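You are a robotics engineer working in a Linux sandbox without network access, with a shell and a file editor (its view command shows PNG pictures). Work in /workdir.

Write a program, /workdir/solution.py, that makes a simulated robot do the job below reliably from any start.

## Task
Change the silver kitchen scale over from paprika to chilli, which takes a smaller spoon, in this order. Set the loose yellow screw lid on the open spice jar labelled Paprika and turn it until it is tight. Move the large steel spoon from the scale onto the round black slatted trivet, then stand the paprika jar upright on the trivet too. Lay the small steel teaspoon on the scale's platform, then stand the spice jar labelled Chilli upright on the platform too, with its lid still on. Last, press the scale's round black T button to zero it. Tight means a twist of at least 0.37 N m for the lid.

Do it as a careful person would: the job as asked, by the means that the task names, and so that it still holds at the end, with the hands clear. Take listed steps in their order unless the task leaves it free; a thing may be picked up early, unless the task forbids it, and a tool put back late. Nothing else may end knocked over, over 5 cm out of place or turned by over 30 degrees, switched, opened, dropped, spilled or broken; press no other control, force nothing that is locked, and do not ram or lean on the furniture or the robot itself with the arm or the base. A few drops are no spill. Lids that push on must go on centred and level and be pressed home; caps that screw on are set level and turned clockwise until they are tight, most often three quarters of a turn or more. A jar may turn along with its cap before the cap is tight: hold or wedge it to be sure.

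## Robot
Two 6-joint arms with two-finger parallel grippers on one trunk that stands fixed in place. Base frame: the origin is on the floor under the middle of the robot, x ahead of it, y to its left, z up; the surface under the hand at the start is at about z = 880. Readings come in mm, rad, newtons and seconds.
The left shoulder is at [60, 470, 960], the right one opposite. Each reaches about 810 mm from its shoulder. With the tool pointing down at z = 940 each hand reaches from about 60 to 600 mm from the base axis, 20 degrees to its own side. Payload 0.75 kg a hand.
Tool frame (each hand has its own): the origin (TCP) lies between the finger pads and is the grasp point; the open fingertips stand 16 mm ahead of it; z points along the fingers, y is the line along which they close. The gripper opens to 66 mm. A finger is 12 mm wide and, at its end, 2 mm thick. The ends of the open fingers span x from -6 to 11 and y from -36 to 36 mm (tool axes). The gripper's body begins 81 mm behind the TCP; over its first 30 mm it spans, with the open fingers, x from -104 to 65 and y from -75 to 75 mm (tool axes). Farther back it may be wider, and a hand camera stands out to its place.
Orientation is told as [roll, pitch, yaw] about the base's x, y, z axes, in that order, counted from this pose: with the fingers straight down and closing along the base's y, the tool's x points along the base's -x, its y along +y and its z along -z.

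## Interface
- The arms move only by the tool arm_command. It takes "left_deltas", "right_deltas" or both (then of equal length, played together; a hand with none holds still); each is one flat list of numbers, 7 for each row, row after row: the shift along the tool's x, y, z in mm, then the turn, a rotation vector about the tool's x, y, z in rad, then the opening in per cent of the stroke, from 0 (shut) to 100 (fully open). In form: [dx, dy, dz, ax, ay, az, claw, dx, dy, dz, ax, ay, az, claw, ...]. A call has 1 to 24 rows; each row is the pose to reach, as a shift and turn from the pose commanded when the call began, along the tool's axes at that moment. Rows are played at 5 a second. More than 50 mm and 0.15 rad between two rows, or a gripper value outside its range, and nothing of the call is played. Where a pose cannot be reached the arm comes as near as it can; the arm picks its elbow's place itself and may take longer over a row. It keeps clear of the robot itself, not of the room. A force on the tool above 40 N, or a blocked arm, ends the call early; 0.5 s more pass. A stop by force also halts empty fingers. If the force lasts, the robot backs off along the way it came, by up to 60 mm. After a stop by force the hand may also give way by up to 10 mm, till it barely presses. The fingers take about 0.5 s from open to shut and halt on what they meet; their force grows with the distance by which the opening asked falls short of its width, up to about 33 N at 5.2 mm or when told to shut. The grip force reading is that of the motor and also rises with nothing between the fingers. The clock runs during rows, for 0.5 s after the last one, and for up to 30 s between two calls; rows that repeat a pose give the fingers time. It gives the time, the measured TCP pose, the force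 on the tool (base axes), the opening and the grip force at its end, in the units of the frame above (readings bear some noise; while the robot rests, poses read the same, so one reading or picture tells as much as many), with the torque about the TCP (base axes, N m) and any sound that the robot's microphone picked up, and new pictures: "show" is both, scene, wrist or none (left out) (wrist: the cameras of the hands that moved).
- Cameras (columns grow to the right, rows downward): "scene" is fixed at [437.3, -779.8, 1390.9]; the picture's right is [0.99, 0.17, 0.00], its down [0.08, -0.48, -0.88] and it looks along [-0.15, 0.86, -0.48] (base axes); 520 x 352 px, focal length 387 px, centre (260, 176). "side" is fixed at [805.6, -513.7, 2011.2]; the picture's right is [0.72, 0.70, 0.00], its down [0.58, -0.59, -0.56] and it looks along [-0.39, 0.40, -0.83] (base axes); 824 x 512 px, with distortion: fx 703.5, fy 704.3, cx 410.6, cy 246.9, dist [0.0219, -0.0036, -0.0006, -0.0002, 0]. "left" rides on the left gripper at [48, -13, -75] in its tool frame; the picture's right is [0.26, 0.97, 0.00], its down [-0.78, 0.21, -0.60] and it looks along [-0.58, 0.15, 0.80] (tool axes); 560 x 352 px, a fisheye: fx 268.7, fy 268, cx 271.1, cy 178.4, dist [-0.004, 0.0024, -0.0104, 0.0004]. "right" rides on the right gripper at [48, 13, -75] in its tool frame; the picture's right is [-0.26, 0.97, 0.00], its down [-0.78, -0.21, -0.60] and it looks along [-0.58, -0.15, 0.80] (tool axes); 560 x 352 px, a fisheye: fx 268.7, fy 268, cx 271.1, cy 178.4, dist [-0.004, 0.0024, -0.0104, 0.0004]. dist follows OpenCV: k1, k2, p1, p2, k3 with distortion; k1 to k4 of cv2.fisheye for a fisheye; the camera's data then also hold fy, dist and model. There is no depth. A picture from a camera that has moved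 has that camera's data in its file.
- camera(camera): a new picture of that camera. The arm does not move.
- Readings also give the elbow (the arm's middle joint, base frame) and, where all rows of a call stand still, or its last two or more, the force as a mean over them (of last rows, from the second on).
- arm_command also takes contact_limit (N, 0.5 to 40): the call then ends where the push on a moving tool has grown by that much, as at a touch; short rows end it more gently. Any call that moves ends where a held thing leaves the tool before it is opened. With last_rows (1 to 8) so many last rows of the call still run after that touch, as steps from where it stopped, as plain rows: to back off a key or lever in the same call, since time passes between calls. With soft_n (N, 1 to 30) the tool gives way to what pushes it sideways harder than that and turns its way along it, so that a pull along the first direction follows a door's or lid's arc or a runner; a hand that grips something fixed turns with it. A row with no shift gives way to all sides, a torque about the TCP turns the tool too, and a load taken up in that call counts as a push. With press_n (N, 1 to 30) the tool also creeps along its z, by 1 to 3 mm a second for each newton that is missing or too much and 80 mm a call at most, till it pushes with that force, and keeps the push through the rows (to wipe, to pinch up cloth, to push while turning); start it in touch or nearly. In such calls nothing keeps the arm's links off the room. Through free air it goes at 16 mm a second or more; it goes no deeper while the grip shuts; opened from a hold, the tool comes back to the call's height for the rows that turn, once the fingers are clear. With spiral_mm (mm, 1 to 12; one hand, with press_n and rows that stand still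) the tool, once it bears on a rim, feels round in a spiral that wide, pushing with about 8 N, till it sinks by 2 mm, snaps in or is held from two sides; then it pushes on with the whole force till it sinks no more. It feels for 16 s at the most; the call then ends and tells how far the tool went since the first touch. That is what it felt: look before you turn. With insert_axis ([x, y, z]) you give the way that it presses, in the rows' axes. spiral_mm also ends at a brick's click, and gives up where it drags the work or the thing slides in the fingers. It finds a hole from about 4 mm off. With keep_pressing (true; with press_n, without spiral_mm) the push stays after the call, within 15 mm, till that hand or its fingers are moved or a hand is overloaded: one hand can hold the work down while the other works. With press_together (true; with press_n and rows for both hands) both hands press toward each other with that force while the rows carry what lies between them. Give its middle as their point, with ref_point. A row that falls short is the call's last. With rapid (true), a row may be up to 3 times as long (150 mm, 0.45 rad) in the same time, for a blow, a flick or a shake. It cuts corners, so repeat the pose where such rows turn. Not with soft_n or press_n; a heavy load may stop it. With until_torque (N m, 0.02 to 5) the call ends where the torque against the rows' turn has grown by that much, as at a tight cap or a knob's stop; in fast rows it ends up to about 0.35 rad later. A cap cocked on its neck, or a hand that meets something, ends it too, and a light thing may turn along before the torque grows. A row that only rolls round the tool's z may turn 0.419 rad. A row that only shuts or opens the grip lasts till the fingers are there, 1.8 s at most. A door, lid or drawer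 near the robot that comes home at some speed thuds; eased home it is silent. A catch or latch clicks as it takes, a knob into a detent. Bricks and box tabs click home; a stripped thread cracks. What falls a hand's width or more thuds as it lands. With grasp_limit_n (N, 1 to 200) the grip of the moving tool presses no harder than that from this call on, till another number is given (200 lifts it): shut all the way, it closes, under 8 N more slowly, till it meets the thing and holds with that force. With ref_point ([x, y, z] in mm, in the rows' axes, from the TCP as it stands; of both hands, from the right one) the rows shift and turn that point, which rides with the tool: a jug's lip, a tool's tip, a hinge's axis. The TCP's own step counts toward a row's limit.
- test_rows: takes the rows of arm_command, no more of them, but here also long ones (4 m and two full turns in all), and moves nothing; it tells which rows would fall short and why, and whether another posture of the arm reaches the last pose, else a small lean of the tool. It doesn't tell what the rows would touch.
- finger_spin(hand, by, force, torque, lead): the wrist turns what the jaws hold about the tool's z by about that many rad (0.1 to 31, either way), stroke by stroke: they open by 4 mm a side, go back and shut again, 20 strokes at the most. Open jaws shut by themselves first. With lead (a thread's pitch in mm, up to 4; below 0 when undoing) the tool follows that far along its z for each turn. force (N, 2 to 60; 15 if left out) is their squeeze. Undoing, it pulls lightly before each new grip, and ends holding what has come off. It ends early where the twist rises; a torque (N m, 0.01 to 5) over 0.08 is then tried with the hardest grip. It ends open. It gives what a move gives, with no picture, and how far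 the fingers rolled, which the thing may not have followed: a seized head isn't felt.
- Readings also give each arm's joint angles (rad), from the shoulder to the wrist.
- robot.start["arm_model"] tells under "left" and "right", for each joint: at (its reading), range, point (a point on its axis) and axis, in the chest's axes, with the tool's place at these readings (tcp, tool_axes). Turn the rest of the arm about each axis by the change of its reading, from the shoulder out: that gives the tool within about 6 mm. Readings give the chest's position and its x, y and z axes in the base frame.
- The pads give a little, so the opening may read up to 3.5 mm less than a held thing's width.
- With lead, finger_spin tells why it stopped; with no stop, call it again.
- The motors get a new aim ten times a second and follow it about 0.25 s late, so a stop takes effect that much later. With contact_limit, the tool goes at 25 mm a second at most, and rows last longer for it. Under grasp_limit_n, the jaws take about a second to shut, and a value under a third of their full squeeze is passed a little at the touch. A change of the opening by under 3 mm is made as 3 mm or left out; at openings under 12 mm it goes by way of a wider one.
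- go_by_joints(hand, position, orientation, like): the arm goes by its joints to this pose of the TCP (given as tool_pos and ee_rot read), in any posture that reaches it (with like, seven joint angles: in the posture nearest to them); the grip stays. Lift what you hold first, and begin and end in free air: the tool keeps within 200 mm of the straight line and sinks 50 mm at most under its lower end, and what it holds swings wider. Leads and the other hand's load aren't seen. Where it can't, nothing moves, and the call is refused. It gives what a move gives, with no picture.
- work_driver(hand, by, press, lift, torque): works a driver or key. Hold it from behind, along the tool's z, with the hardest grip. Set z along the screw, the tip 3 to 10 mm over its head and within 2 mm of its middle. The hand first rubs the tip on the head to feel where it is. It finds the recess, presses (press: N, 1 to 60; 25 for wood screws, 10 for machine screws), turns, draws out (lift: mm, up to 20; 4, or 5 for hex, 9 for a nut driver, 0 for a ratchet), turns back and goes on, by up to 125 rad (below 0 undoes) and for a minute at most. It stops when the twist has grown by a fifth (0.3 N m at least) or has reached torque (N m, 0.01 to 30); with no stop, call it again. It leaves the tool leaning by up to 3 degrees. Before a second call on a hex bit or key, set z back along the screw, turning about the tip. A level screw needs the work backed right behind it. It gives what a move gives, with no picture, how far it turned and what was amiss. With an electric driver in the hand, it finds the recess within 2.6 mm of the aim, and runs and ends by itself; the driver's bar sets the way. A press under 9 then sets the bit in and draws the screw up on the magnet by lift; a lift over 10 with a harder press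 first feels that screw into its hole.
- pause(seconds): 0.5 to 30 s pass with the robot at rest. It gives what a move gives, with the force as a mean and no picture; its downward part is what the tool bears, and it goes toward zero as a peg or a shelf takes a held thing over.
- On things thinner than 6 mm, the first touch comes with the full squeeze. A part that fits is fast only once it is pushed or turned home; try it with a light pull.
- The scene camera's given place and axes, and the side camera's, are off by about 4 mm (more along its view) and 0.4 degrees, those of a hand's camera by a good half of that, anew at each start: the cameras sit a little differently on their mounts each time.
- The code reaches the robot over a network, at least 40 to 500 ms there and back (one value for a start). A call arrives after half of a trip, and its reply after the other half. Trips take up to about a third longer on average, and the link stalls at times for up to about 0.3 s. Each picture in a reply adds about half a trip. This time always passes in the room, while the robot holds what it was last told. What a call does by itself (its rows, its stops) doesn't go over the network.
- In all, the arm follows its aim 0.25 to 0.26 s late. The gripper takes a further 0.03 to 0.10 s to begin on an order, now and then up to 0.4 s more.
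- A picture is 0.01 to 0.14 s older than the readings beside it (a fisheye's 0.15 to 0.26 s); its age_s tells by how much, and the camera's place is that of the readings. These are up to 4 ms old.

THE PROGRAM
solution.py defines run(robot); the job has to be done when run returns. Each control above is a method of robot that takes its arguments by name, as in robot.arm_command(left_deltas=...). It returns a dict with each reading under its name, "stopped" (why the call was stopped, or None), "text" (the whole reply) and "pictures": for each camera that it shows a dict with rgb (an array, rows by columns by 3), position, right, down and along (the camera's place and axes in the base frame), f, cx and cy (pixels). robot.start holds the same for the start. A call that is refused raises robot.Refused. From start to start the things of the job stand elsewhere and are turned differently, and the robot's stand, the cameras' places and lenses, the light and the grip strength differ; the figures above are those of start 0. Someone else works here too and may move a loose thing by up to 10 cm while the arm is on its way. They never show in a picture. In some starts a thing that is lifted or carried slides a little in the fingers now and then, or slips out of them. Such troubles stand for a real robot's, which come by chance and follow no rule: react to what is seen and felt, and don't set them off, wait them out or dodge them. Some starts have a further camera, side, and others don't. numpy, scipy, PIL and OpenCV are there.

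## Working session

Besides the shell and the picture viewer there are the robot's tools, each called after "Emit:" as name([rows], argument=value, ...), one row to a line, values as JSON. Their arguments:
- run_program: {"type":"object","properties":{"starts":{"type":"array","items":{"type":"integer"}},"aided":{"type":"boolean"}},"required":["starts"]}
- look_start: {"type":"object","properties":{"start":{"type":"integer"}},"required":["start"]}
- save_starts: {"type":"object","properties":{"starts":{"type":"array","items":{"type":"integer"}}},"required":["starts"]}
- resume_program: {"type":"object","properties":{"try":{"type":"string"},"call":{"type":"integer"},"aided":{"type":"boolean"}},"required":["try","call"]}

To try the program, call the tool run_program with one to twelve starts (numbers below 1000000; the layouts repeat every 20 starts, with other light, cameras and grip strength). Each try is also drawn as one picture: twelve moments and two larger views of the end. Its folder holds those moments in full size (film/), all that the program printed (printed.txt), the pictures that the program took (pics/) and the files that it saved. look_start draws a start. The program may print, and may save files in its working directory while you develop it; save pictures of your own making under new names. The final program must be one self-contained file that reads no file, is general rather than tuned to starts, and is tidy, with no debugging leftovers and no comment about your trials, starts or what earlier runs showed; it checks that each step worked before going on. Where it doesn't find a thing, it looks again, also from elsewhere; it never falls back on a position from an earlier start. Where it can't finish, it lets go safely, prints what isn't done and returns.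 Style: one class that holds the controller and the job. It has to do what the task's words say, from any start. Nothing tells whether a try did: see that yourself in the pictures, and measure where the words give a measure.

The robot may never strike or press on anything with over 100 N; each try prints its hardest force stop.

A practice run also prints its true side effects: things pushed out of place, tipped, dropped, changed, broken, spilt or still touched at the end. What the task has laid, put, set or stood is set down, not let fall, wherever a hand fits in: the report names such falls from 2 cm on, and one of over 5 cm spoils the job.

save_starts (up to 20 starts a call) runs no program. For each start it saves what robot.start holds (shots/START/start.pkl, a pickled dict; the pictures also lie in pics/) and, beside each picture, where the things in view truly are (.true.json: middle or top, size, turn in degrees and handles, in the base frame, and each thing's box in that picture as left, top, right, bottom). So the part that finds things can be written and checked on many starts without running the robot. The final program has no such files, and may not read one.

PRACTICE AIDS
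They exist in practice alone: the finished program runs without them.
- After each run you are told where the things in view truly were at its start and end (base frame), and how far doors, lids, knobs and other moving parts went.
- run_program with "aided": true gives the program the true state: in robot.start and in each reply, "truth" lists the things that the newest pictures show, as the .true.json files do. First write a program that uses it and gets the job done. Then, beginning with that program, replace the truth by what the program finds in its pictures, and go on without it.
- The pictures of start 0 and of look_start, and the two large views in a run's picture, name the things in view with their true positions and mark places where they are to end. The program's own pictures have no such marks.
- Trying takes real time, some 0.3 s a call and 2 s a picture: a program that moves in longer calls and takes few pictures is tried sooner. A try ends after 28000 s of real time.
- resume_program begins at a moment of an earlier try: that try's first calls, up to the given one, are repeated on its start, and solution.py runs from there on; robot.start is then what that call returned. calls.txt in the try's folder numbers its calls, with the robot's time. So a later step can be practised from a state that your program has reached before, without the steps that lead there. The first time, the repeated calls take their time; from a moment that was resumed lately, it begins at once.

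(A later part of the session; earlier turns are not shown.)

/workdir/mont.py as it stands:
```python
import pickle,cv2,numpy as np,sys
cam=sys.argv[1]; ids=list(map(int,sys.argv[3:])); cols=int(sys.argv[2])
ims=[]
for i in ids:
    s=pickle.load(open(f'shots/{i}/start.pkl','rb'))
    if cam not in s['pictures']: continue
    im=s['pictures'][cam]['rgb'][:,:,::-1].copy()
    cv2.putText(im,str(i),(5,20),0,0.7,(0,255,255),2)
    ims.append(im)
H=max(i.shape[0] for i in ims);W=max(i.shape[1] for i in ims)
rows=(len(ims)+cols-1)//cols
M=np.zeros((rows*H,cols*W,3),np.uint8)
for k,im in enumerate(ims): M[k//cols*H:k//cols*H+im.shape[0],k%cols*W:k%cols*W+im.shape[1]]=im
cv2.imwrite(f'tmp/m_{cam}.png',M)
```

View /workdir/tmp/m_scene.png

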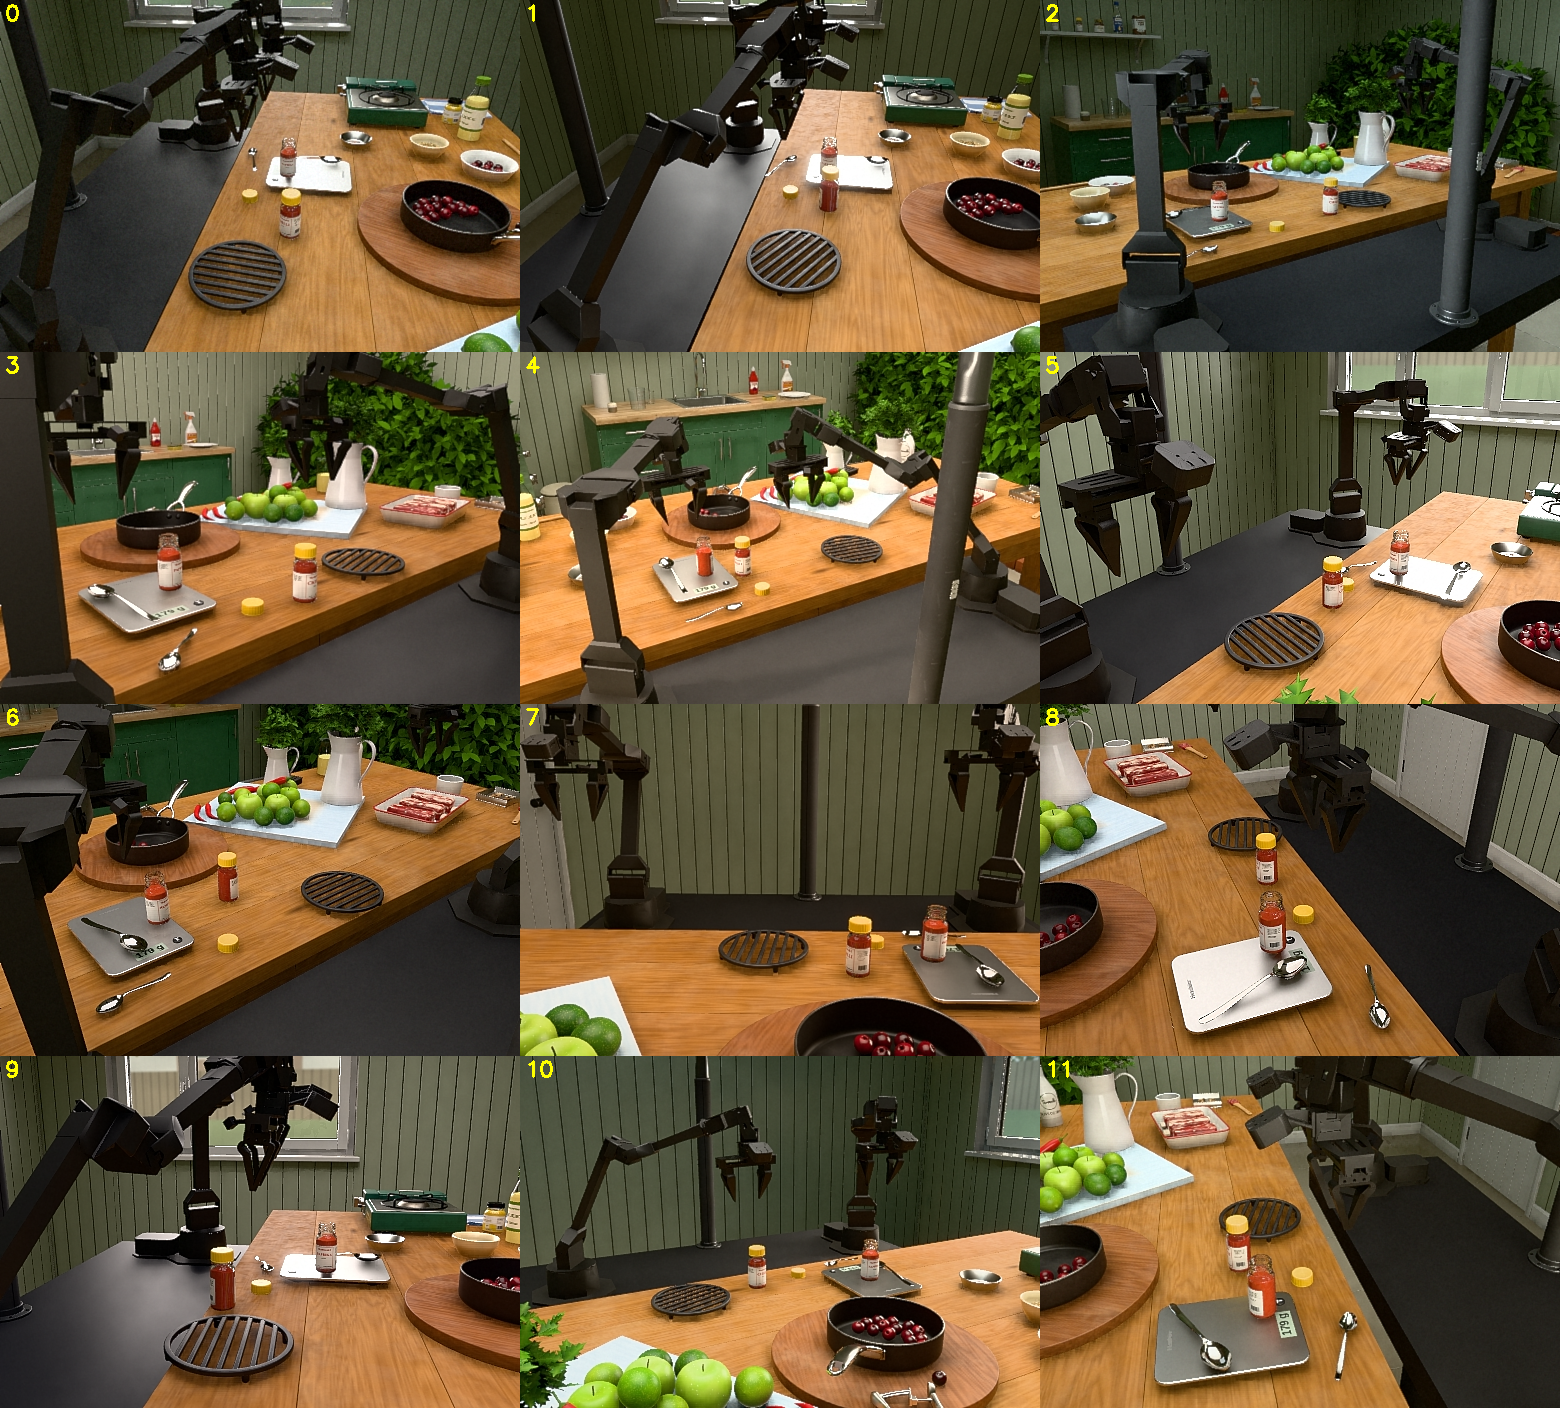

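View /workdir/tmp/m_left.png

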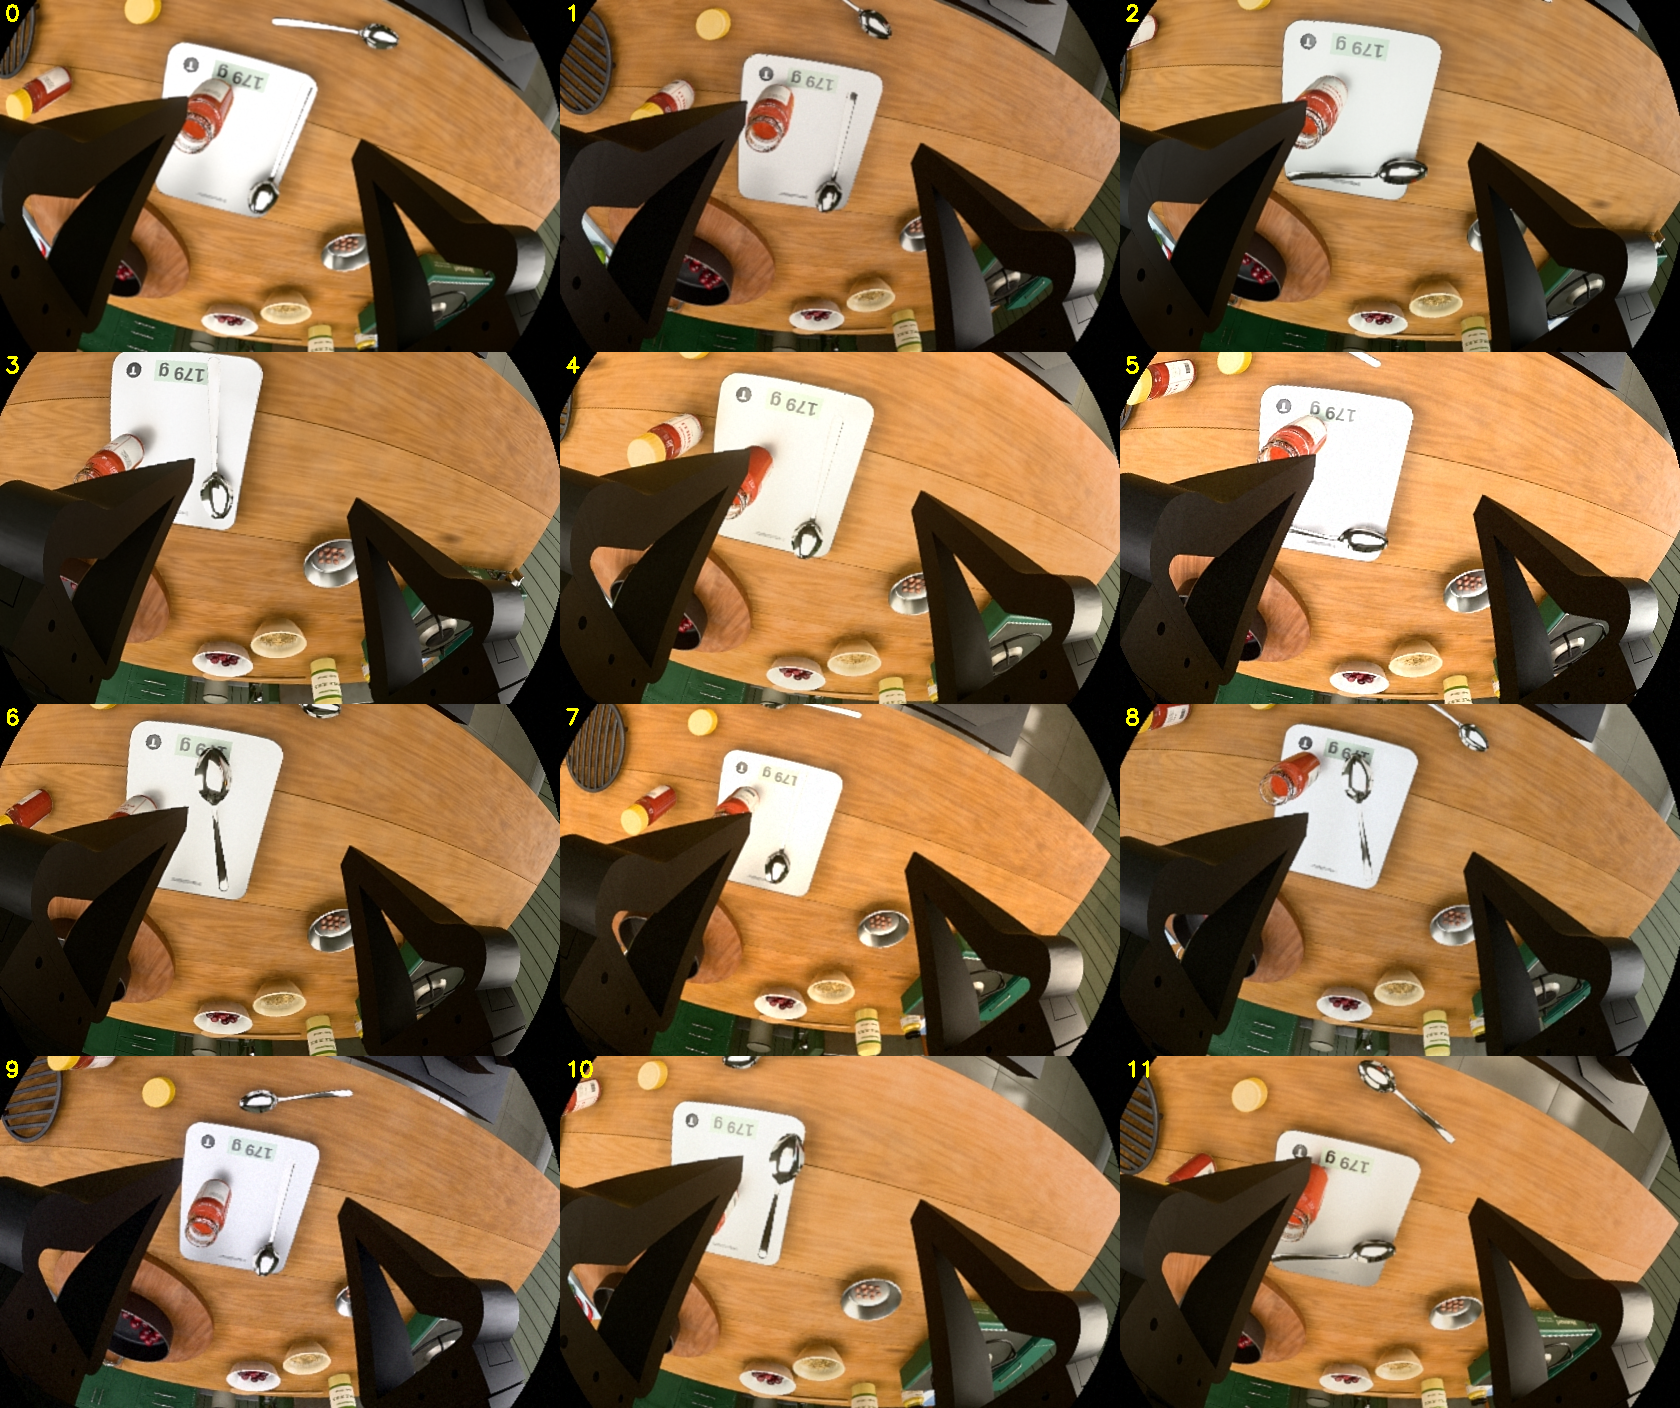

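```bash
cd /workdir; python3 mont.py side 2 1 2 3 4 5 6; python3 - <<'E'
import pickle,numpy as np
for i in range(20):
    s=pickle.load(open(f'shots/{i}/start.pkl','rb'))
    p=s['pictures']['side']; print(i,p['position'],p['along'],p['f'],p['rgb'].shape,p['dist'], s['pictures']['left']['f'],s['pictures']['left']['cx'],s['pictures']['left']['cy'],s['pictures']['right']['f'])
E
```

```text
0 [ 805.6 -513.7 2011.2] [-0.3896  0.4016 -0.8288] 703.5 (512, 824, 3) [ 0.0219 -0.0036 -0.0006 -0.0002  0.    ] 268.7 271.1 178.4 268.7
1 [1044.  -795.9 2202.5] [-0.4335  0.4933 -0.7541] 703.5 (512, 824, 3) [ 0.0219 -0.0036 -0.0006 -0.0002  0.    ] 268.7 271.1 178.4 268.7
2 [-126.3  486.6 1709.8] [ 0.4507 -0.5335 -0.7157] 672.5 (512, 824, 3) [ 0.0219 -0.0036 -0.0006 -0.0002  0.    ] 268.7 271.1 178.4 268.7
3 [1092.1 -766.6 2237.8] [-0.4659  0.4425 -0.7662] 703.5 (512, 824, 3) [ 0.0219 -0.0036 -0.0006 -0.0002  0.    ] 268.7 271.1 178.4 268.7
4 [ 936.5   44.7 1603.2] [-0.7116 -0.1012 -0.6952] 674.9 (512, 824, 3) [ 0.0219 -0.0036 -0.0006 -0.0002  0.    ] 268.7 271.1 178.4 268.7
5 [  159.6 -1003.2  1912. ] [ 0.0662  0.7393 -0.6701] 703.5 (512, 824, 3) [ 0.0219 -0.0036 -0.0006 -0.0002  0.    ] 268.7 271.1 178.4 268.7
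6 [ 187.1 -819.8 2058.2] [ 0.047   0.6552 -0.754 ] 703.5 (512, 824, 3) [ 0.0219 -0.0036 -0.0006 -0.0002  0.    ] 268.7 271.1 178.4 268.7
7 [ 836.6 -214.5 1747.9] [-0.6206  0.1417 -0.7712] 672.8 (512, 824, 3) [ 0.0219 -0.0036 -0.0006 -0.0002  0.    ] 268.7 271.1 178.4 268.7
8 [ 580.7 -577.  1756.5] [-0.3017  0.5318 -0.7913] 582.1 (512, 824, 3) [ 0.0219 -0.0036 -0.0006 -0.0002  0.    ] 268.7 271.1 178.4 268.7
9 [ 911.1 -603.1 1810.7] [-0.4954  0.5244 -0.6925] 703.5 (512, 824, 3) [ 0.0219 -0.0036 -0.0006 -0.0002  0.    ] 268.7 271.1 178.4 268.7
10 [ 848.3 -464.5 1592.7] [-0.509   0.496  -0.7034] 556.0 (512, 824, 3) [ 0.0219 -0.0036 -0.0006 -0.0002  0.    ] 268.7 271.1 178.4 268.7
11 [ 928.1 -430.2 1474.5] [-0.6532  0.4857 -0.5808] 602.1 (512, 824, 3) [ 0.0219 -0.0036 -0.0006 -0.0002  0.    ] 268.7 271.1 178.4 268.7
12 [ 537.9 -643.2 1577.9] [-0.2536  0.6836 -0.6844] 531.7 (512, 824, 3) [ 0.0219 -0.0036 -0.0006 -0.0002  0.    ] 268.7 271.1 178.4 268.7
13 [ 778.1 -301.5 1762.9] [-0.5495  0.21   -0.8087] 699.8 (512, 824, 3) [ 0.0219 -0.0036 -0.0006 -0.0002  0.    ] 268.7 271.1 178.4 268.7
14 [ 777.4 -537.5 1641.3] [-0.4367  0.5602 -0.7039] 622.4 (512, 824, 3) [ 0.0219 -0.0036 -0.0006 -0.0002  0.    ] 268.7 271.1 178.4 268.7
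15 [ 523.9 -453.6 1659.7] [-0.2604  0.5367 -0.8026] 570.9 (512, 824, 3) [ 0.0219 -0.0036 -0.0006 -0.0002  0.    ] 268.7 271.1 178.4 268.7
16 [1221.2 -126.8 1797.2] [-0.7614  0.0435 -0.6469] 703.5 (512, 824, 3) [ 0.0219 -0.0036 -0.0006 -0.0002  0.    ] 268.7 271.1 178.4 268.7
17 [ 940.7 -904.4 2230.4] [-0.3674  0.5328 -0.7623] 703.5 (512, 824, 3) [ 0.0219 -0.0036 -0.0006 -0.0002  0.    ] 268.7 271.1 178.4 268.7
18 [-469.1  301.5 1528.8] [ 0.7851 -0.295  -0.5445] 703.5 (512, 824, 3) [ 0.0219 -0.0036 -0.0006 -0.0002  0.    ] 268.7 271.1 178.4 268.7
19 [ 836.3 -218.3 1665.3] [-0.5725  0.2834 -0.7694] 652.0 (512, 824, 3) [ 0.0219 -0.0036 -0.0006 -0.0002  0.    ] 268.7 271.1 178.4 268.7
```

View /workdir/tmp/m_side.png

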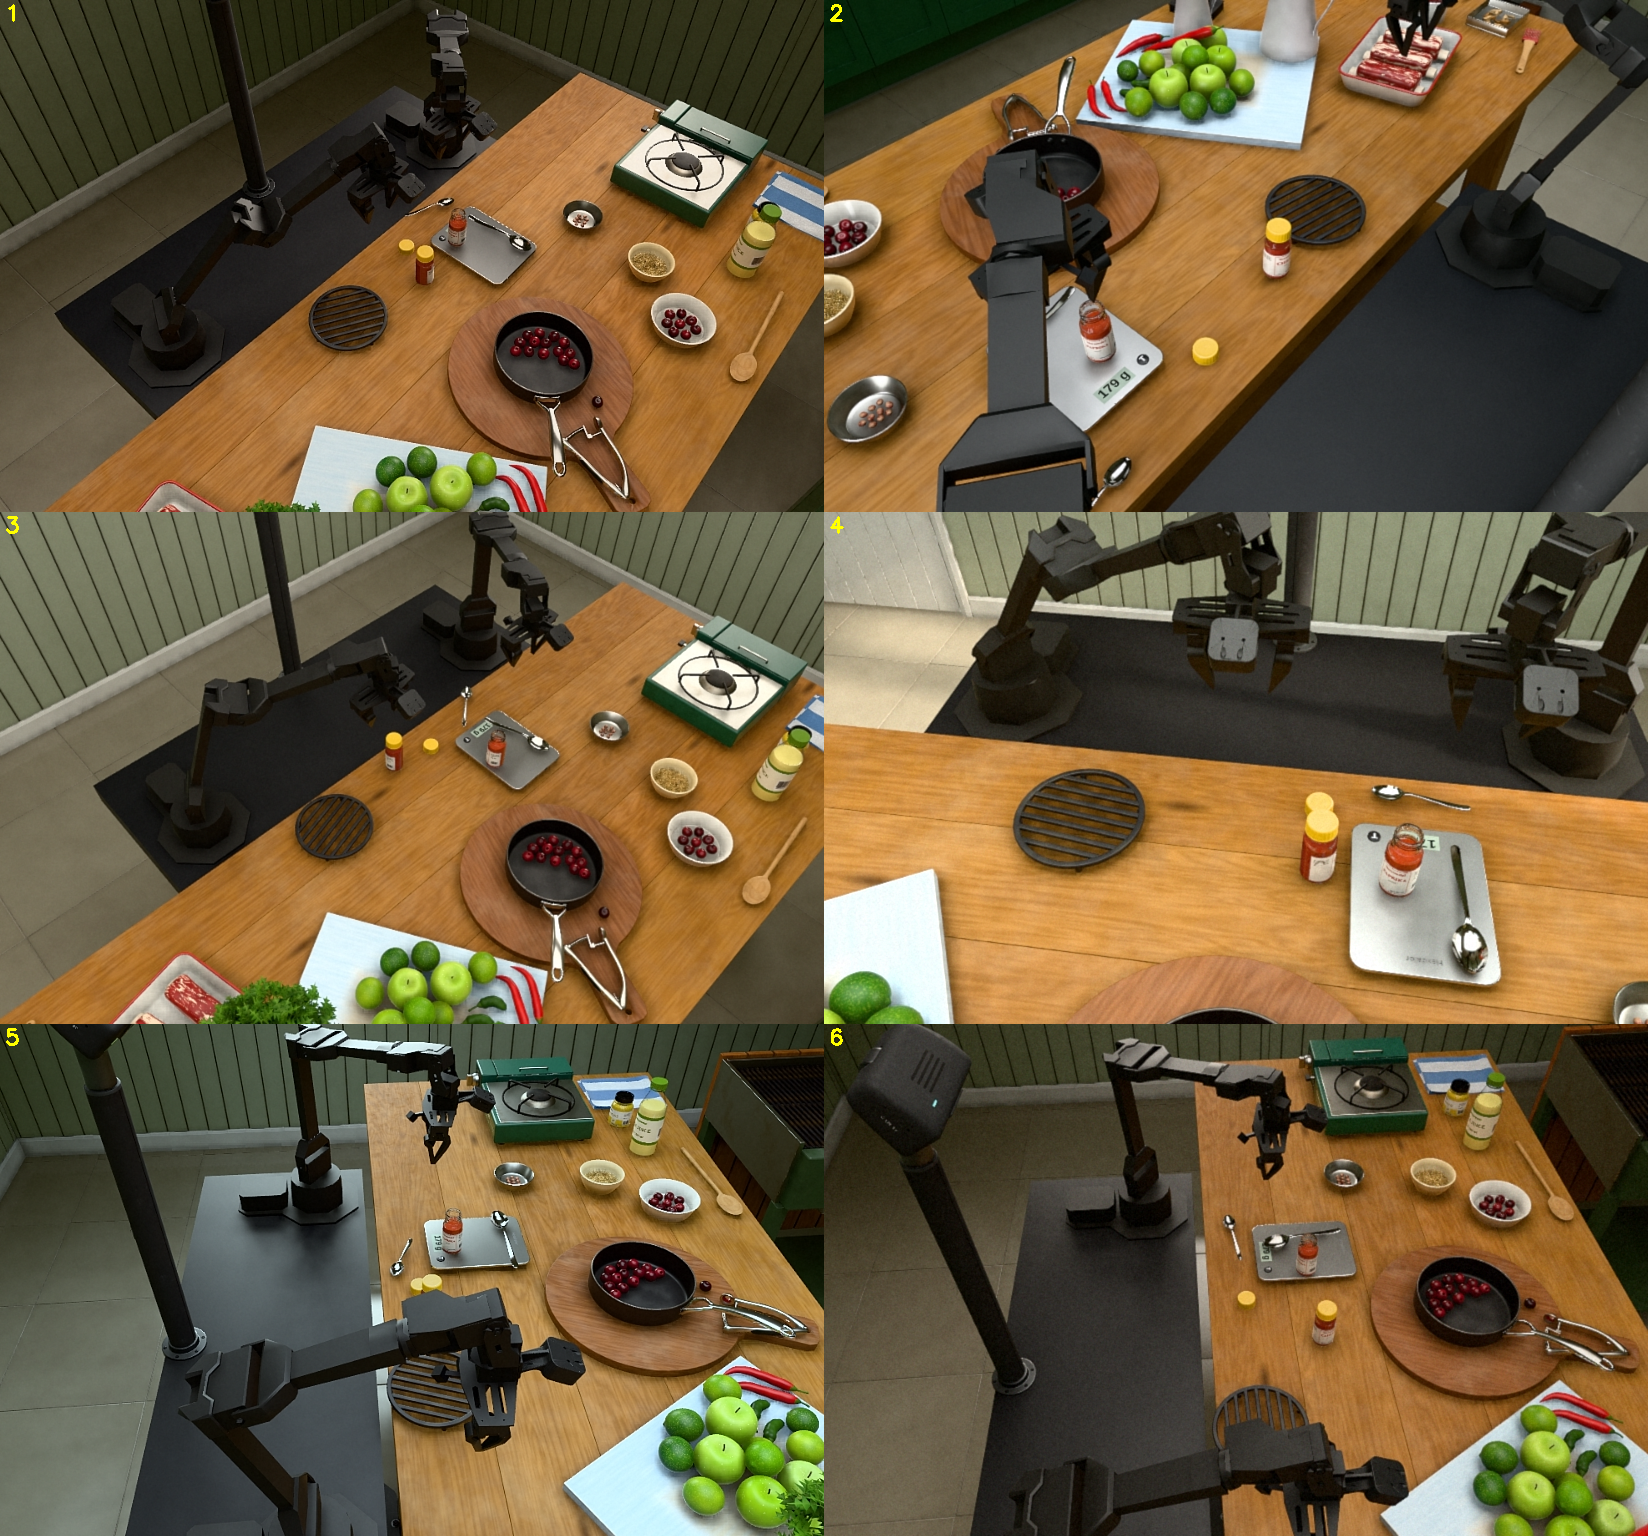

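```bash
cd /workdir; cat > dev.py <<'E'
import numpy as np, json, pickle, cv2
from scipy.spatial.transform import Rotation as Rot
from scipy.optimize import least_squares
np.set_printoptions(precision=2,suppress=True,linewidth=170)
def camR(p):
    R=np.array([p['right'],p['down'],p['along']],float).T
    u,_,v=np.linalg.svd(R); return u@v
def proj(p,X,R=None,t=None):
    R=camR(p) if R is None else R; t=np.array(p['position'],float) if t is None else t
    c=(np.asarray(X,float)-t)@R
    f=p['f'];fy=p.get('fy',f)
    if p.get('model')=='fisheye':
        r=np.hypot(c[...,0],c[...,1])+1e-9; th=np.arctan2(r,c[...,2]); k=p['dist']
        d=th*(1+k[0]*th**2+k[1]*th**4+k[2]*th**6+k[3]*th**8)
        x=c[...,0]/r*d;y=c[...,1]/r*d
    else:
        x=c[...,0]/c[...,2];y=c[...,1]/c[...,2]
        if 'dist' in p:
            k1,k2,p1,p2,k3=p['dist'];r2=x*x+y*y;s=1+k1*r2+k2*r2**2+k3*r2**3
            x,y=x*s+2*p1*x*y+p2*(r2+2*x*x),y*s+p1*(r2+2*y*y)+2*p2*x*y
    return np.stack([f*x+p['cx'],fy*y+p['cy']],-1)
def corners(t):
    c=np.array(t['centre']);s=np.array(t['size'])/2
    R=Rot.from_euler('z',t['yaw'],degrees=True).as_matrix()
    return np.array([c+R@(s*[a,b,d]) for a in(-1,1) for b in(-1,1) for d in(-1,1)])
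def boxpose(p,things,shape=(352,560),verbose=False):
    H,W=shape[:2]
    th=[t for t in things if 'box' in t and 'size' in t and 'centre' in t and t.get('tilt',0)==0]
    R0=camR(p);t0=np.array(p['position'],float)
    def res(x):
        R=Rot.from_rotvec(x[:3]).as_matrix()@R0;t=t0+x[3:]
        r=[]
        for o in th:
            u=proj(p,corners(o),R,t);b=np.r_[u.min(0),u.max(0)];B=np.array(o['box'],float)
            ok=np.array([B[0]>0,B[1]>0,B[2]<W-1,B[3]<H-1])
            r+=list((b-B)*ok)
        return np.r_[r,x[3:]/30]
    s=least_squares(res,np.zeros(6),loss='soft_l1',x_scale=[.01]*3+[3]*3)
    if verbose:
        for o,r in zip(th,s.fun[:-3].reshape(-1,4)): print(o['name'],r)
    return Rot.from_rotvec(s.x[:3]).as_matrix()@R0,t0+s.x[3:],s
E
python3 - <<'E'
from dev import *
for i in range(20):
    s=pickle.load(open(f'shots/{i}/start.pkl','rb'))
    for c in ['left','right']:
        p=s['pictures'][c];T=json.load(open(f'shots/{i}/pics/000_{c}.true.json'))['things']
        R,t,r=boxpose(p,T,verbose=i==0)
        tcp=np.array(s[c+'_tool_pos']);R0=camR(p)
        tt=t+R@R0.T@(tcp-p['position'])
        print(i,c,np.degrees(r.x[:3]),r.x[3:],'tcp err',tt-tcp,'rms',np.sqrt(np.mean(r.fun**2)).round(2),len(r.fun))
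E
```

```text
spice jar [-2.09 -3.04  5.06  0.73]
spoon [-5.28 -6.75 11.33  1.91]
trivet [ -0.     0.   -21.21  -3.69]
teaspoon [ -2.18  -2.9  -10.94   0.64]
spice jar [-11.47   0.17   2.    11.27]
lid [ 2.15 -2.46  2.22  2.2 ]
lid [7.37 0.   2.54 0.35]
kitchen scale [-1.6   1.4   0.03  3.01]
steel stone dish [-11.5  -12.67  14.74  -0.66]
0 left [0.38 3.63 2.47] [ 15.93 -17.88  20.84] tcp err [ 10.55 -15.45  18.1 ] rms 6.62 39
spice jar [-0.72 -4.32 -0.3  16.22]
spoon [-14.01  -0.85   7.84  41.25]
trivet [-4.87  1.18 21.53 -0.7 ]
teaspoon [ 29.2    0.    -6.34 -40.9 ]
spice jar [ -0.83 -11.13   7.68  25.18]
lid [ 2.03 -1.51  8.17 -0.93]
lid [-6.88 -2.12 -4.5   3.1 ]
kitchen scale [ 5.19 19.84 -6.05 35.53]
0 right [ -6.1  -14.45  -3.51] [-60.48  42.27 -26.03] tcp err [-44.43  31.66 -10.22] rms 15.12 35
1 left [ 1.85  3.35 -2.36] [13.05  7.61 20.66] tcp err [ 9.23  8.22 18.52] rms 7.54 39
1 right [ -1.47 -15.12  -1.39] [-68.22   2.81 -22.43] tcp err [-50.75  -0.32  -6.87] rms 14.74 35
2 left [-5.07 -1.21 -6.07] [-12.68  19.03   8.33] tcp err [-10.4    7.33   8.75] rms 8.81 35
2 right [-7.12 -5.06  4.16] [-17.55  31.32  57.53] tcp err [-10.14  25.97  63.73] rms 8.32 19
3 left [ 4.94 16.03 -5.41] [ 86.81 -21.55  43.54] tcp err [ 65.82 -18.11  34.57] rms 9.61 31
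3 right [-0.29 -0.57  0.01] [-24.64  12.64  35.84] tcp err [-23.88  12.27  36.38] rms 18.76 31
4 left [-4.88  3.7  -0.67] [10.1  21.81 19.36] tcp err [ 5.29 14.78 15.62] rms 8.76 39
4 right [-4.28 -3.04  1.4 ] [-19.43  13.8   11.93] tcp err [-15.13   9.52  15.78] rms 8.43 23
5 left [-1.97  3.06 -4.12] [ 0.99 15.14 19.5 ] tcp err [-2.33  9.19 16.68] rms 10.86 39
5 right [-2.98 -0.56 -3.33] [-18.66  52.69  18.73] tcp err [-18.87  46.13  20.01] rms 13.45 27
6 left [2.87 0.78 3.05] [-3.07  3.15 15.35] tcp err [-4.94  9.29 15.54] rms 12.0 35
6 right [ -2.15 -12.48  -5.85] [-73.5   48.86 -29.71] tcp err [-60.01  40.61 -17.07] rms 25.7 31
7 left [1.28 6.25 0.15] [36.47 -4.17 30.94] tcp err [28.1  -2.34 26.46] rms 6.58 39
7 right [ -0.18 -10.24  -4.11] [-77.25  43.47  21.83] tcp err [-65.73  39.49  31.23] rms 29.06 27
8 left [-1.1  -0.29  1.77] [-8.55 -0.55 15.9 ] tcp err [-8.6  -0.5  15.88] rms 5.85 39
8 right [  1.12 -11.02  -0.4 ] [-91.72  -1.39   0.84] tcp err [-78.27  -0.38  10.77] rms 27.11 27
9 left [-1.89  2.4  -2.62] [-7.2  16.44 24.1 ] tcp err [-9.88 11.88 21.87] rms 9.64 39
9 right [0.1  4.52 1.46] [ 15.38 -13.04  28.4 ] tcp err [  9.62 -11.75  24.79] rms 14.82 35
10 left [-0.53  3.36  0.72] [-0.23  4.65 15.18] tcp err [-4.84  4.54 12.36] rms 12.46 39
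10 right [-2.22 -3.82 -3.35] [-40.49  30.35  17.61] tcp err [-36.59  24.74  21.44] rms 18.15 35
11 left [0.45 1.65 2.87] [ 3.05  4.51 28.67] tcp err [ 0.12  7.35 27.49] rms 8.02 35
11 right [-3.66 -0.77  0.85] [-0.59  3.19  2.63] tcp err [ 0.66 -0.85  4.31] rms 10.63 31
12 left [-7.   -3.13 -4.8 ] [-16.78  24.74   7.73] tcp err [-12.27  11.53   9.76] rms 9.5 39
12 right [-4.61 -3.99 -6.73] [-17.02  25.09  15.82] tcp err [-14.23  13.65  20.69] rms 14.45 39
13 left [-0.11 -0.76 -0.45] [ 3.99  7.95 10.16] tcp err [ 5.07  7.42 10.78] rms 8.3 39
13 right [-3.25  6.35 -1.46] [37.04  1.7  23.85] tcp err [28.09 -3.74 20.09] rms 20.27 19
14 left [-1.12 -2.65  1.55] [-10.74  12.48   7.55] tcp err [-7.72 12.37  9.56] rms 10.58 31
14 right [ -4.53 -14.47  -4.07] [-80.    41.74 -37.3 ] tcp err [-64.15  32.47 -22.03] rms 26.43 27
15 left [3.28 1.51 2.97] [ 2.84 -7.54 18.28] tcp err [-0.   -0.86 18.03] rms 7.44 39
15 right [ -7.56 -19.91  -9.29] [-104.     59.96  -32.18] tcp err [-85.46  42.33  -9.5 ] rms 15.14 35
16 left [-5.05 -0.95 -0.99] [-10.47  24.53  11.04] tcp err [-9.07 17.16 11.  ] rms 6.58 39
16 right [-5.92 -2.08 -2.87] [-12.99  30.69  25.37] tcp err [-11.21  20.65  28.98] rms 21.63 35
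17 left [ 3.93 -2.37 -0.61] [ 8.4   0.79 12.16] tcp err [11.56  5.24 15.26] rms 6.91 39
17 right [-2.91 -2.2   1.89] [-7.39 -1.87 -0.01] tcp err [-4.05 -4.05  2.57] rms 15.18 35
18 left [ 1.17  1.75 -1.38] [-1.68 16.35  7.88] tcp err [-3.68 16.77  6.71] rms 9.02 39
18 right [-0.48  0.86  1.68] [ 6.   -0.63 29.35] tcp err [ 5.2   0.09 28.74] rms 12.9 23
19 left [-3.16 -0.61 -3.19] [-10.62  15.61  11.07] tcp err [-9.28  8.9  11.03] rms 9.51 31
19 right [-18.12 -20.11  -8.01] [-112.62  113.36    2.1 ] tcp err [-94.85  85.73  31.27] rms 19.09 35
```

```bash
cd /workdir; python3 - <<'E'
from dev import *
for i in [0,2,4]:
    s=pickle.load(open(f'shots/{i}/start.pkl','rb'))
    for c in ['side','left']:
        p=s['pictures'][c];T=json.load(open(f'shots/{i}/pics/000_{c}.true.json'))['things']
        for o in T:
            if 'size' in o and 'box' in o and 'cherry' not in o['name']:
                C=corners(o);u=proj(p,C);b=np.r_[u.min(0),u.max(0)]
                lo,hi=C.min(0),C.max(0)
                A=np.array([[a,b_,d] for a in(lo[0],hi[0]) for b_ in(lo[1],hi[1]) for d in(lo[2],hi[2])]);u=proj(p,A);b2=np.r_[u.min(0),u.max(0)]
                print(i,c,o['name'].ljust(18),o['yaw'],b-o['box'],b2-o['box'],o['box'])
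E
```

```text
0 side spice jar          0.0 [ -6.7  -10.65   5.35   0.35] [ -6.7  -10.65   5.35   0.35] [469, 205, 494, 252]
0 side spoon              -2.0 [ -6.99 -14.39   2.91   4.54] [ -9.16 -14.76   5.02   4.97] [492, 202, 571, 257]
0 side trivet             -4.0 [-22.44 -23.7   19.88  18.31] [-28.23 -27.79  24.96  23.47] [259, 311, 363, 407]
0 side teaspoon           103.0 [-6.85 -7.74  2.52 -1.35] [-18.24  -9.43  14.12   0.52] [454, 162, 490, 211]
0 side spice jar          -40.0 [ -2.85 -22.79   0.11  -3.21] [-14.54 -32.51  11.53   6.69] [391, 314, 416, 346]
0 side lid                -40.0 [-2.62 -7.57 -1.2  -5.06] [-13.23 -16.42   9.18   4.24] [392, 299, 416, 324]
0 side lid                -90.0 [-5.82 -8.87  3.1  -1.71] [-5.82 -8.87  3.1  -1.71] [399, 245, 419, 267]
0 side kitchen scale      -90.0 [-6.03 -8.08  2.82  3.42] [-6.03 -8.08  2.82  3.42] [441, 201, 579, 315]
0 side steel stone dish   -90.0 [-14.03 -11.99   8.16  11.27] [-14.03 -11.99   8.16  11.27] [616, 197, 669, 240]
0 left spice jar          0.0 [-19.37  -2.29  -6.98   9.94] [-19.37  -2.29  -6.98   9.94] [174, 77, 235, 155]
0 left spoon              -2.0 [ -9.09 -10.34   4.24   1.7 ] [ -9.27 -11.87   4.65   2.54] [248, 82, 314, 215]
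0 left trivet             -4.0 [ -8.91  33.31 -39.19   5.31] [ -8.25  25.36 -37.57   5.86] [-18, -54, 77, 93]
0 left teaspoon           103.0 [-14.89  -9.71 -12.46  -8.73] [-21.1  -37.84  -7.47  16.22] [272, 15, 402, 53]
0 left spice jar          -40.0 [-19.41   7.42  -7.88  23.78] [-23.26   6.87  -6.34  27.07] [16, 61, 77, 118]
0 left lid                -40.0 [-5.85 11.16 -8.36 15.04] [-9.49 10.25 -4.42 18.01] [2, 82, 37, 126]
0 left lid                -90.0 [-10.56  10.62 -16.5    2.65] [-10.56  10.62 -16.5    2.65] [119, -15, 166, 28]
0 left kitchen scale      -90.0 [-5.01  1.67 -7.12  1.81] [-5.01  1.67 -7.12  1.81] [156, 38, 319, 217]
0 left steel stone dish   -90.0 [ -9.74 -15.62  17.76  -4.57] [ -9.74 -15.62  17.76  -4.57] [320, 227, 371, 272]
2 side spice jar          -134.0 [-4.31 -0.5   1.46  5.91] [-19.44 -11.14  15.99  17.42] [255, 299, 292, 363]
2 side spoon              107.0 [-60.94  -6.46   9.6   70.  ] [-84.18 -10.59  33.46  75.47] [222, 286, 251, 320]
2 side trivet             -103.0 [-20.37  -9.29  21.89  23.38] [-34.84 -17.79  33.74  35.12] [441, 174, 542, 245]
2 side teaspoon           -82.0 [-44.79  -1.52   7.75  56.17] [-55.24  -3.73  18.35  58.96] [266, 456, 308, 511]
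2 side spice jar          -100.0 [ -5.01 -19.31   7.74   8.06] [ -7.83 -21.39  10.59  10.31] [439, 236, 467, 279]
2 side kitchen scale      -90.0 [-5.95 -1.08  6.96 15.16] [-5.95 -1.08  6.96 15.16] [162, 286, 340, 433]
2 side lid                -90.0 [-4.56 -1.79  6.15  8.21] [-4.56 -1.79  6.15  8.21] [368, 337, 395, 365]
2 side steel stone dish   -90.0 [-14.7   -8.27  21.71  27.52] [-14.7   -8.27  21.71  27.52] [3, 375, 83, 443]
2 left spice jar          -134.0 [-40.81 -15.91  -6.     4.49] [-40.33 -20.11  -0.67  11.49] [172, 74, 229, 150]
2 left spoon              107.0 [-27.08  -9.74 -18.03   1.97] [-27.61 -39.41  -8.67  28.33] [166, 157, 308, 185]
2 left trivet             -103.0 [-22.58 -50.5   -6.18 -13.23] [-21.39 -73.22  -1.13 -12.18] [-21, 42, 16, 109]
2 left teaspoon           -82.0 [-5.63 -2.71 -3.33  8.55] [ -9.35 -18.41  -0.66  22.98] [312, -38, 436, 10]
2 left spice jar          -100.0 [-20.98   3.24 -20.69 -21.96] [-21.26  -1.12 -19.97 -18.73] [-11, -8, 53, 65]
2 left kitchen scale      -90.0 [-7.81 -8.5  -9.92 -1.  ] [-7.81 -8.5  -9.92 -1.  ] [153, 15, 326, 200]
2 left lid                -90.0 [ -3.24  -8.19  -9.17 -20.56] [ -3.24  -8.19  -9.17 -20.56] [110, -29, 159, 17]
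2 left steel stone dish   -90.0 [-31.88 -16.82 -10.62   1.82] [-31.88 -16.82 -10.62   1.82] [346, 209, 408, 253]
4 side spice jar          63.0 [ -9.62 -10.77   7.53   5.  ] [ -9.68 -12.51   9.83   6.94] [555, 311, 600, 386]
4 side spoon              0.0 [-14.43 -10.95   0.78   4.69] [-14.43 -10.95   0.78   4.69] [627, 333, 664, 461]
4 side trivet             -98.0 [-26.61 -12.63  17.19  12.01] [-34.44 -14.25  20.79  14.27] [189, 256, 322, 361]
4 side teaspoon           -94.0 [-3.49 -5.93 -1.25  4.22] [-3.49 -6.07  0.23  4.37] [547, 273, 647, 299]
4 side spice jar          -164.0 [ -5.68 -26.17   4.02  -0.12] [ -8.15 -29.65   4.94   3.66] [476, 319, 514, 373]
4 side lid                -164.0 [-4.6  -4.44  1.25 -0.26] [-6.81 -7.62  2.13  3.2 ] [481, 297, 515, 330]
4 side kitchen scale      -90.0 [-4.12 -4.03 -1.38  4.91] [-4.12 -4.03 -1.38  4.91] [524, 311, 677, 475]
4 side lid                -90.0 [-2.98 -3.75 -1.96  3.82] [-2.98 -3.75 -1.96  3.82] [481, 280, 510, 304]
4 side steel stone dish   -90.0 [-23.91  -8.03  61.49  60.28] [-23.91  -8.03  61.49  60.28] [788, 468, 844, 516]
4 left spice jar          63.0 [-40.47 -13.58  -3.51   8.44] [-41.53 -16.24  -0.58  12.88] [165, 92, 215, 168]
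4 left spoon              0.0 [-13.08 -12.62   4.81  -3.9 ] [-13.08 -12.62   4.81  -3.9 ] [232, 64, 284, 209]
4 left trivet             -98.0 [-19.21   4.64 -24.77   2.17] [-18.09  -9.94 -22.07   3.13] [-20, -9, 38, 101]
4 left teaspoon           -94.0 [ -8.08 -12.11  -3.82  -1.75] [-10.2  -12.23  -1.21  -1.18] [194, -48, 332, 2]
4 left spice jar          -164.0 [-31.11  -5.74  -9.94  11.92] [-31.72  -8.15  -7.57  17.78] [82, 58, 146, 112]
4 left lid                -164.0 [-14.2   -3.77 -10.12   7.25] [-14.83  -6.14  -9.61  12.54] [65, 77, 109, 116]
4 left kitchen scale      -90.0 [-7.46 -3.74 -8.12 -4.57] [-7.46 -3.74 -8.12 -4.57] [149, 15, 317, 206]
4 left lid                -90.0 [ -8.73   0.07 -15.55 -11.41] [ -8.73   0.07 -15.55 -11.41] [111, -32, 160, 13]
4 left steel stone dish   -90.0 [-18.5  -20.36  21.36  -8.2 ] [-18.5  -20.36  21.36  -8.2 ] [328, 215, 371, 265]
```

```bash
cd /workdir; cat > base_exp.py <<'E'
import numpy as np, pickle, time
from scipy.spatial.transform import Rotation as Rot
np.set_printoptions(precision=2,suppress=True,linewidth=170)
DOWN=np.diag([-1.,1.,-1.])
def rpy(r,p,y): return Rot.from_euler('xyz',[r,p,y],degrees=True).as_matrix()@DOWN
class X:
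    def __init__(s,robot):
        s.r=robot; s.last=robot.start; s.log=[('start',robot.start)]; s.grip={'left':100,'right':100}
    def call(s,name,tag='',**k):
        o=getattr(s.r,name)(**k); s.log.append((tag or name,o))
        if 'left_tool_pos' in o: s.last=o
        return o
    def pose(s,h):
        return np.array(s.last[h+'_tool_pos']),Rot.from_euler('xyz',s.last[h+'_ee_rot']).as_matrix()@DOWN
    def rows(s,h,p,R,step=40,ast=0.13,n=None,hold=0):
        p0,R0=s.pose(h); d=R0.T@(np.array(p)-p0); w=Rot.from_matrix(R0.T@R).as_rotvec()
        n=n or int(max(1,np.ceil(np.linalg.norm(d)/step),np.ceil(np.linalg.norm(w)/ast)))
        return [list(d*k/n)+list(w*k/n)+[s.grip[h]] for k in list(range(1,n+1))+[n]*hold]
    def move(s,h,p,R,show='none',tag='',step=40,hold=1,**k):
        rows=s.rows(h,p,R,step,hold=hold)
        while len(rows)>24:
            s.call('arm_command',**{h+'_deltas':[float(v) for r in rows[:20] for v in r]})
            rows=s.rows(h,p,R,step,hold=hold)
        o=s.call('arm_command',tag,show=show,**{h+'_deltas':[float(v) for r in rows for v in r]},**k)
        p1,R1=s.pose(h)
        print(tag,h,'t',o['clock'],'err',p1-p,np.degrees(Rot.from_matrix(R1@R.T).as_rotvec()),'F',o[h+'_ft_force'],o[h+'_moment'],o['stopped'])
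        return o
    def save(s): pickle.dump(s.log,open('log.pkl','wb'))
E
cat > exp1.py <<'E'
def run(robot):
    x=X(robot)
    try:
        x.move('right',[300,-400,1150],rpy(0,0,0))
        P=[((330,190,1150),(0,0,0)),((380,190,1150),(0,15,0)),((380,190,1100),(0,0,-45)),((330,100,1100),(0,0,0)),((330,100,1100),(0,0,-90)),((420,250,1100),(0,0,-90)),((420,250,1100),(0,0,-160)),
           ((330,150,1100),(0,0,45)),((400,80,1100),(0,0,80)),((300,150,1060),(0,-20,0)),((330,190,1150),(0,0,0)),((300,20,1100),(0,0,0)),((300,250,1050),(0,10,0)),((330,190,1150),(0,0,0))]
        for p,r in P:
            o=x.move('left',p,rpy(*r),show='wrist',tag='view')
        print(o['text']); print(o.keys())
        x.move('left',[300,400,1150],rpy(0,0,0))
        P=[((300,-200,1150),(0,0,0)),((330,-200,1150),(0,15,0)),((300,-100,1100),(0,0,45)),((300,0,1100),(0,0,60)),((300,0,1100),(0,0,0)),((330,-150,1100),(0,0,90)),((330,-150,1100),(0,0,-60)),((300,-50,1060),(0,-20,20))]
        for p,r in P:
            o=x.move('right',p,rpy(*r),show='wrist',tag='view')
        o=x.call('camera',camera='side'); print(o['text'],o.keys())
        o=x.call('camera',camera='scene')
        o=x.call('pause',seconds=1); print(o['text'])
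        o=x.call('test_rows',right_deltas=[0,300,0,0,0,0,100]); print(o)
    finally:
        x.save()
E
cat base_exp.py exp1.py > solution.py
```

```text
(no output)
```

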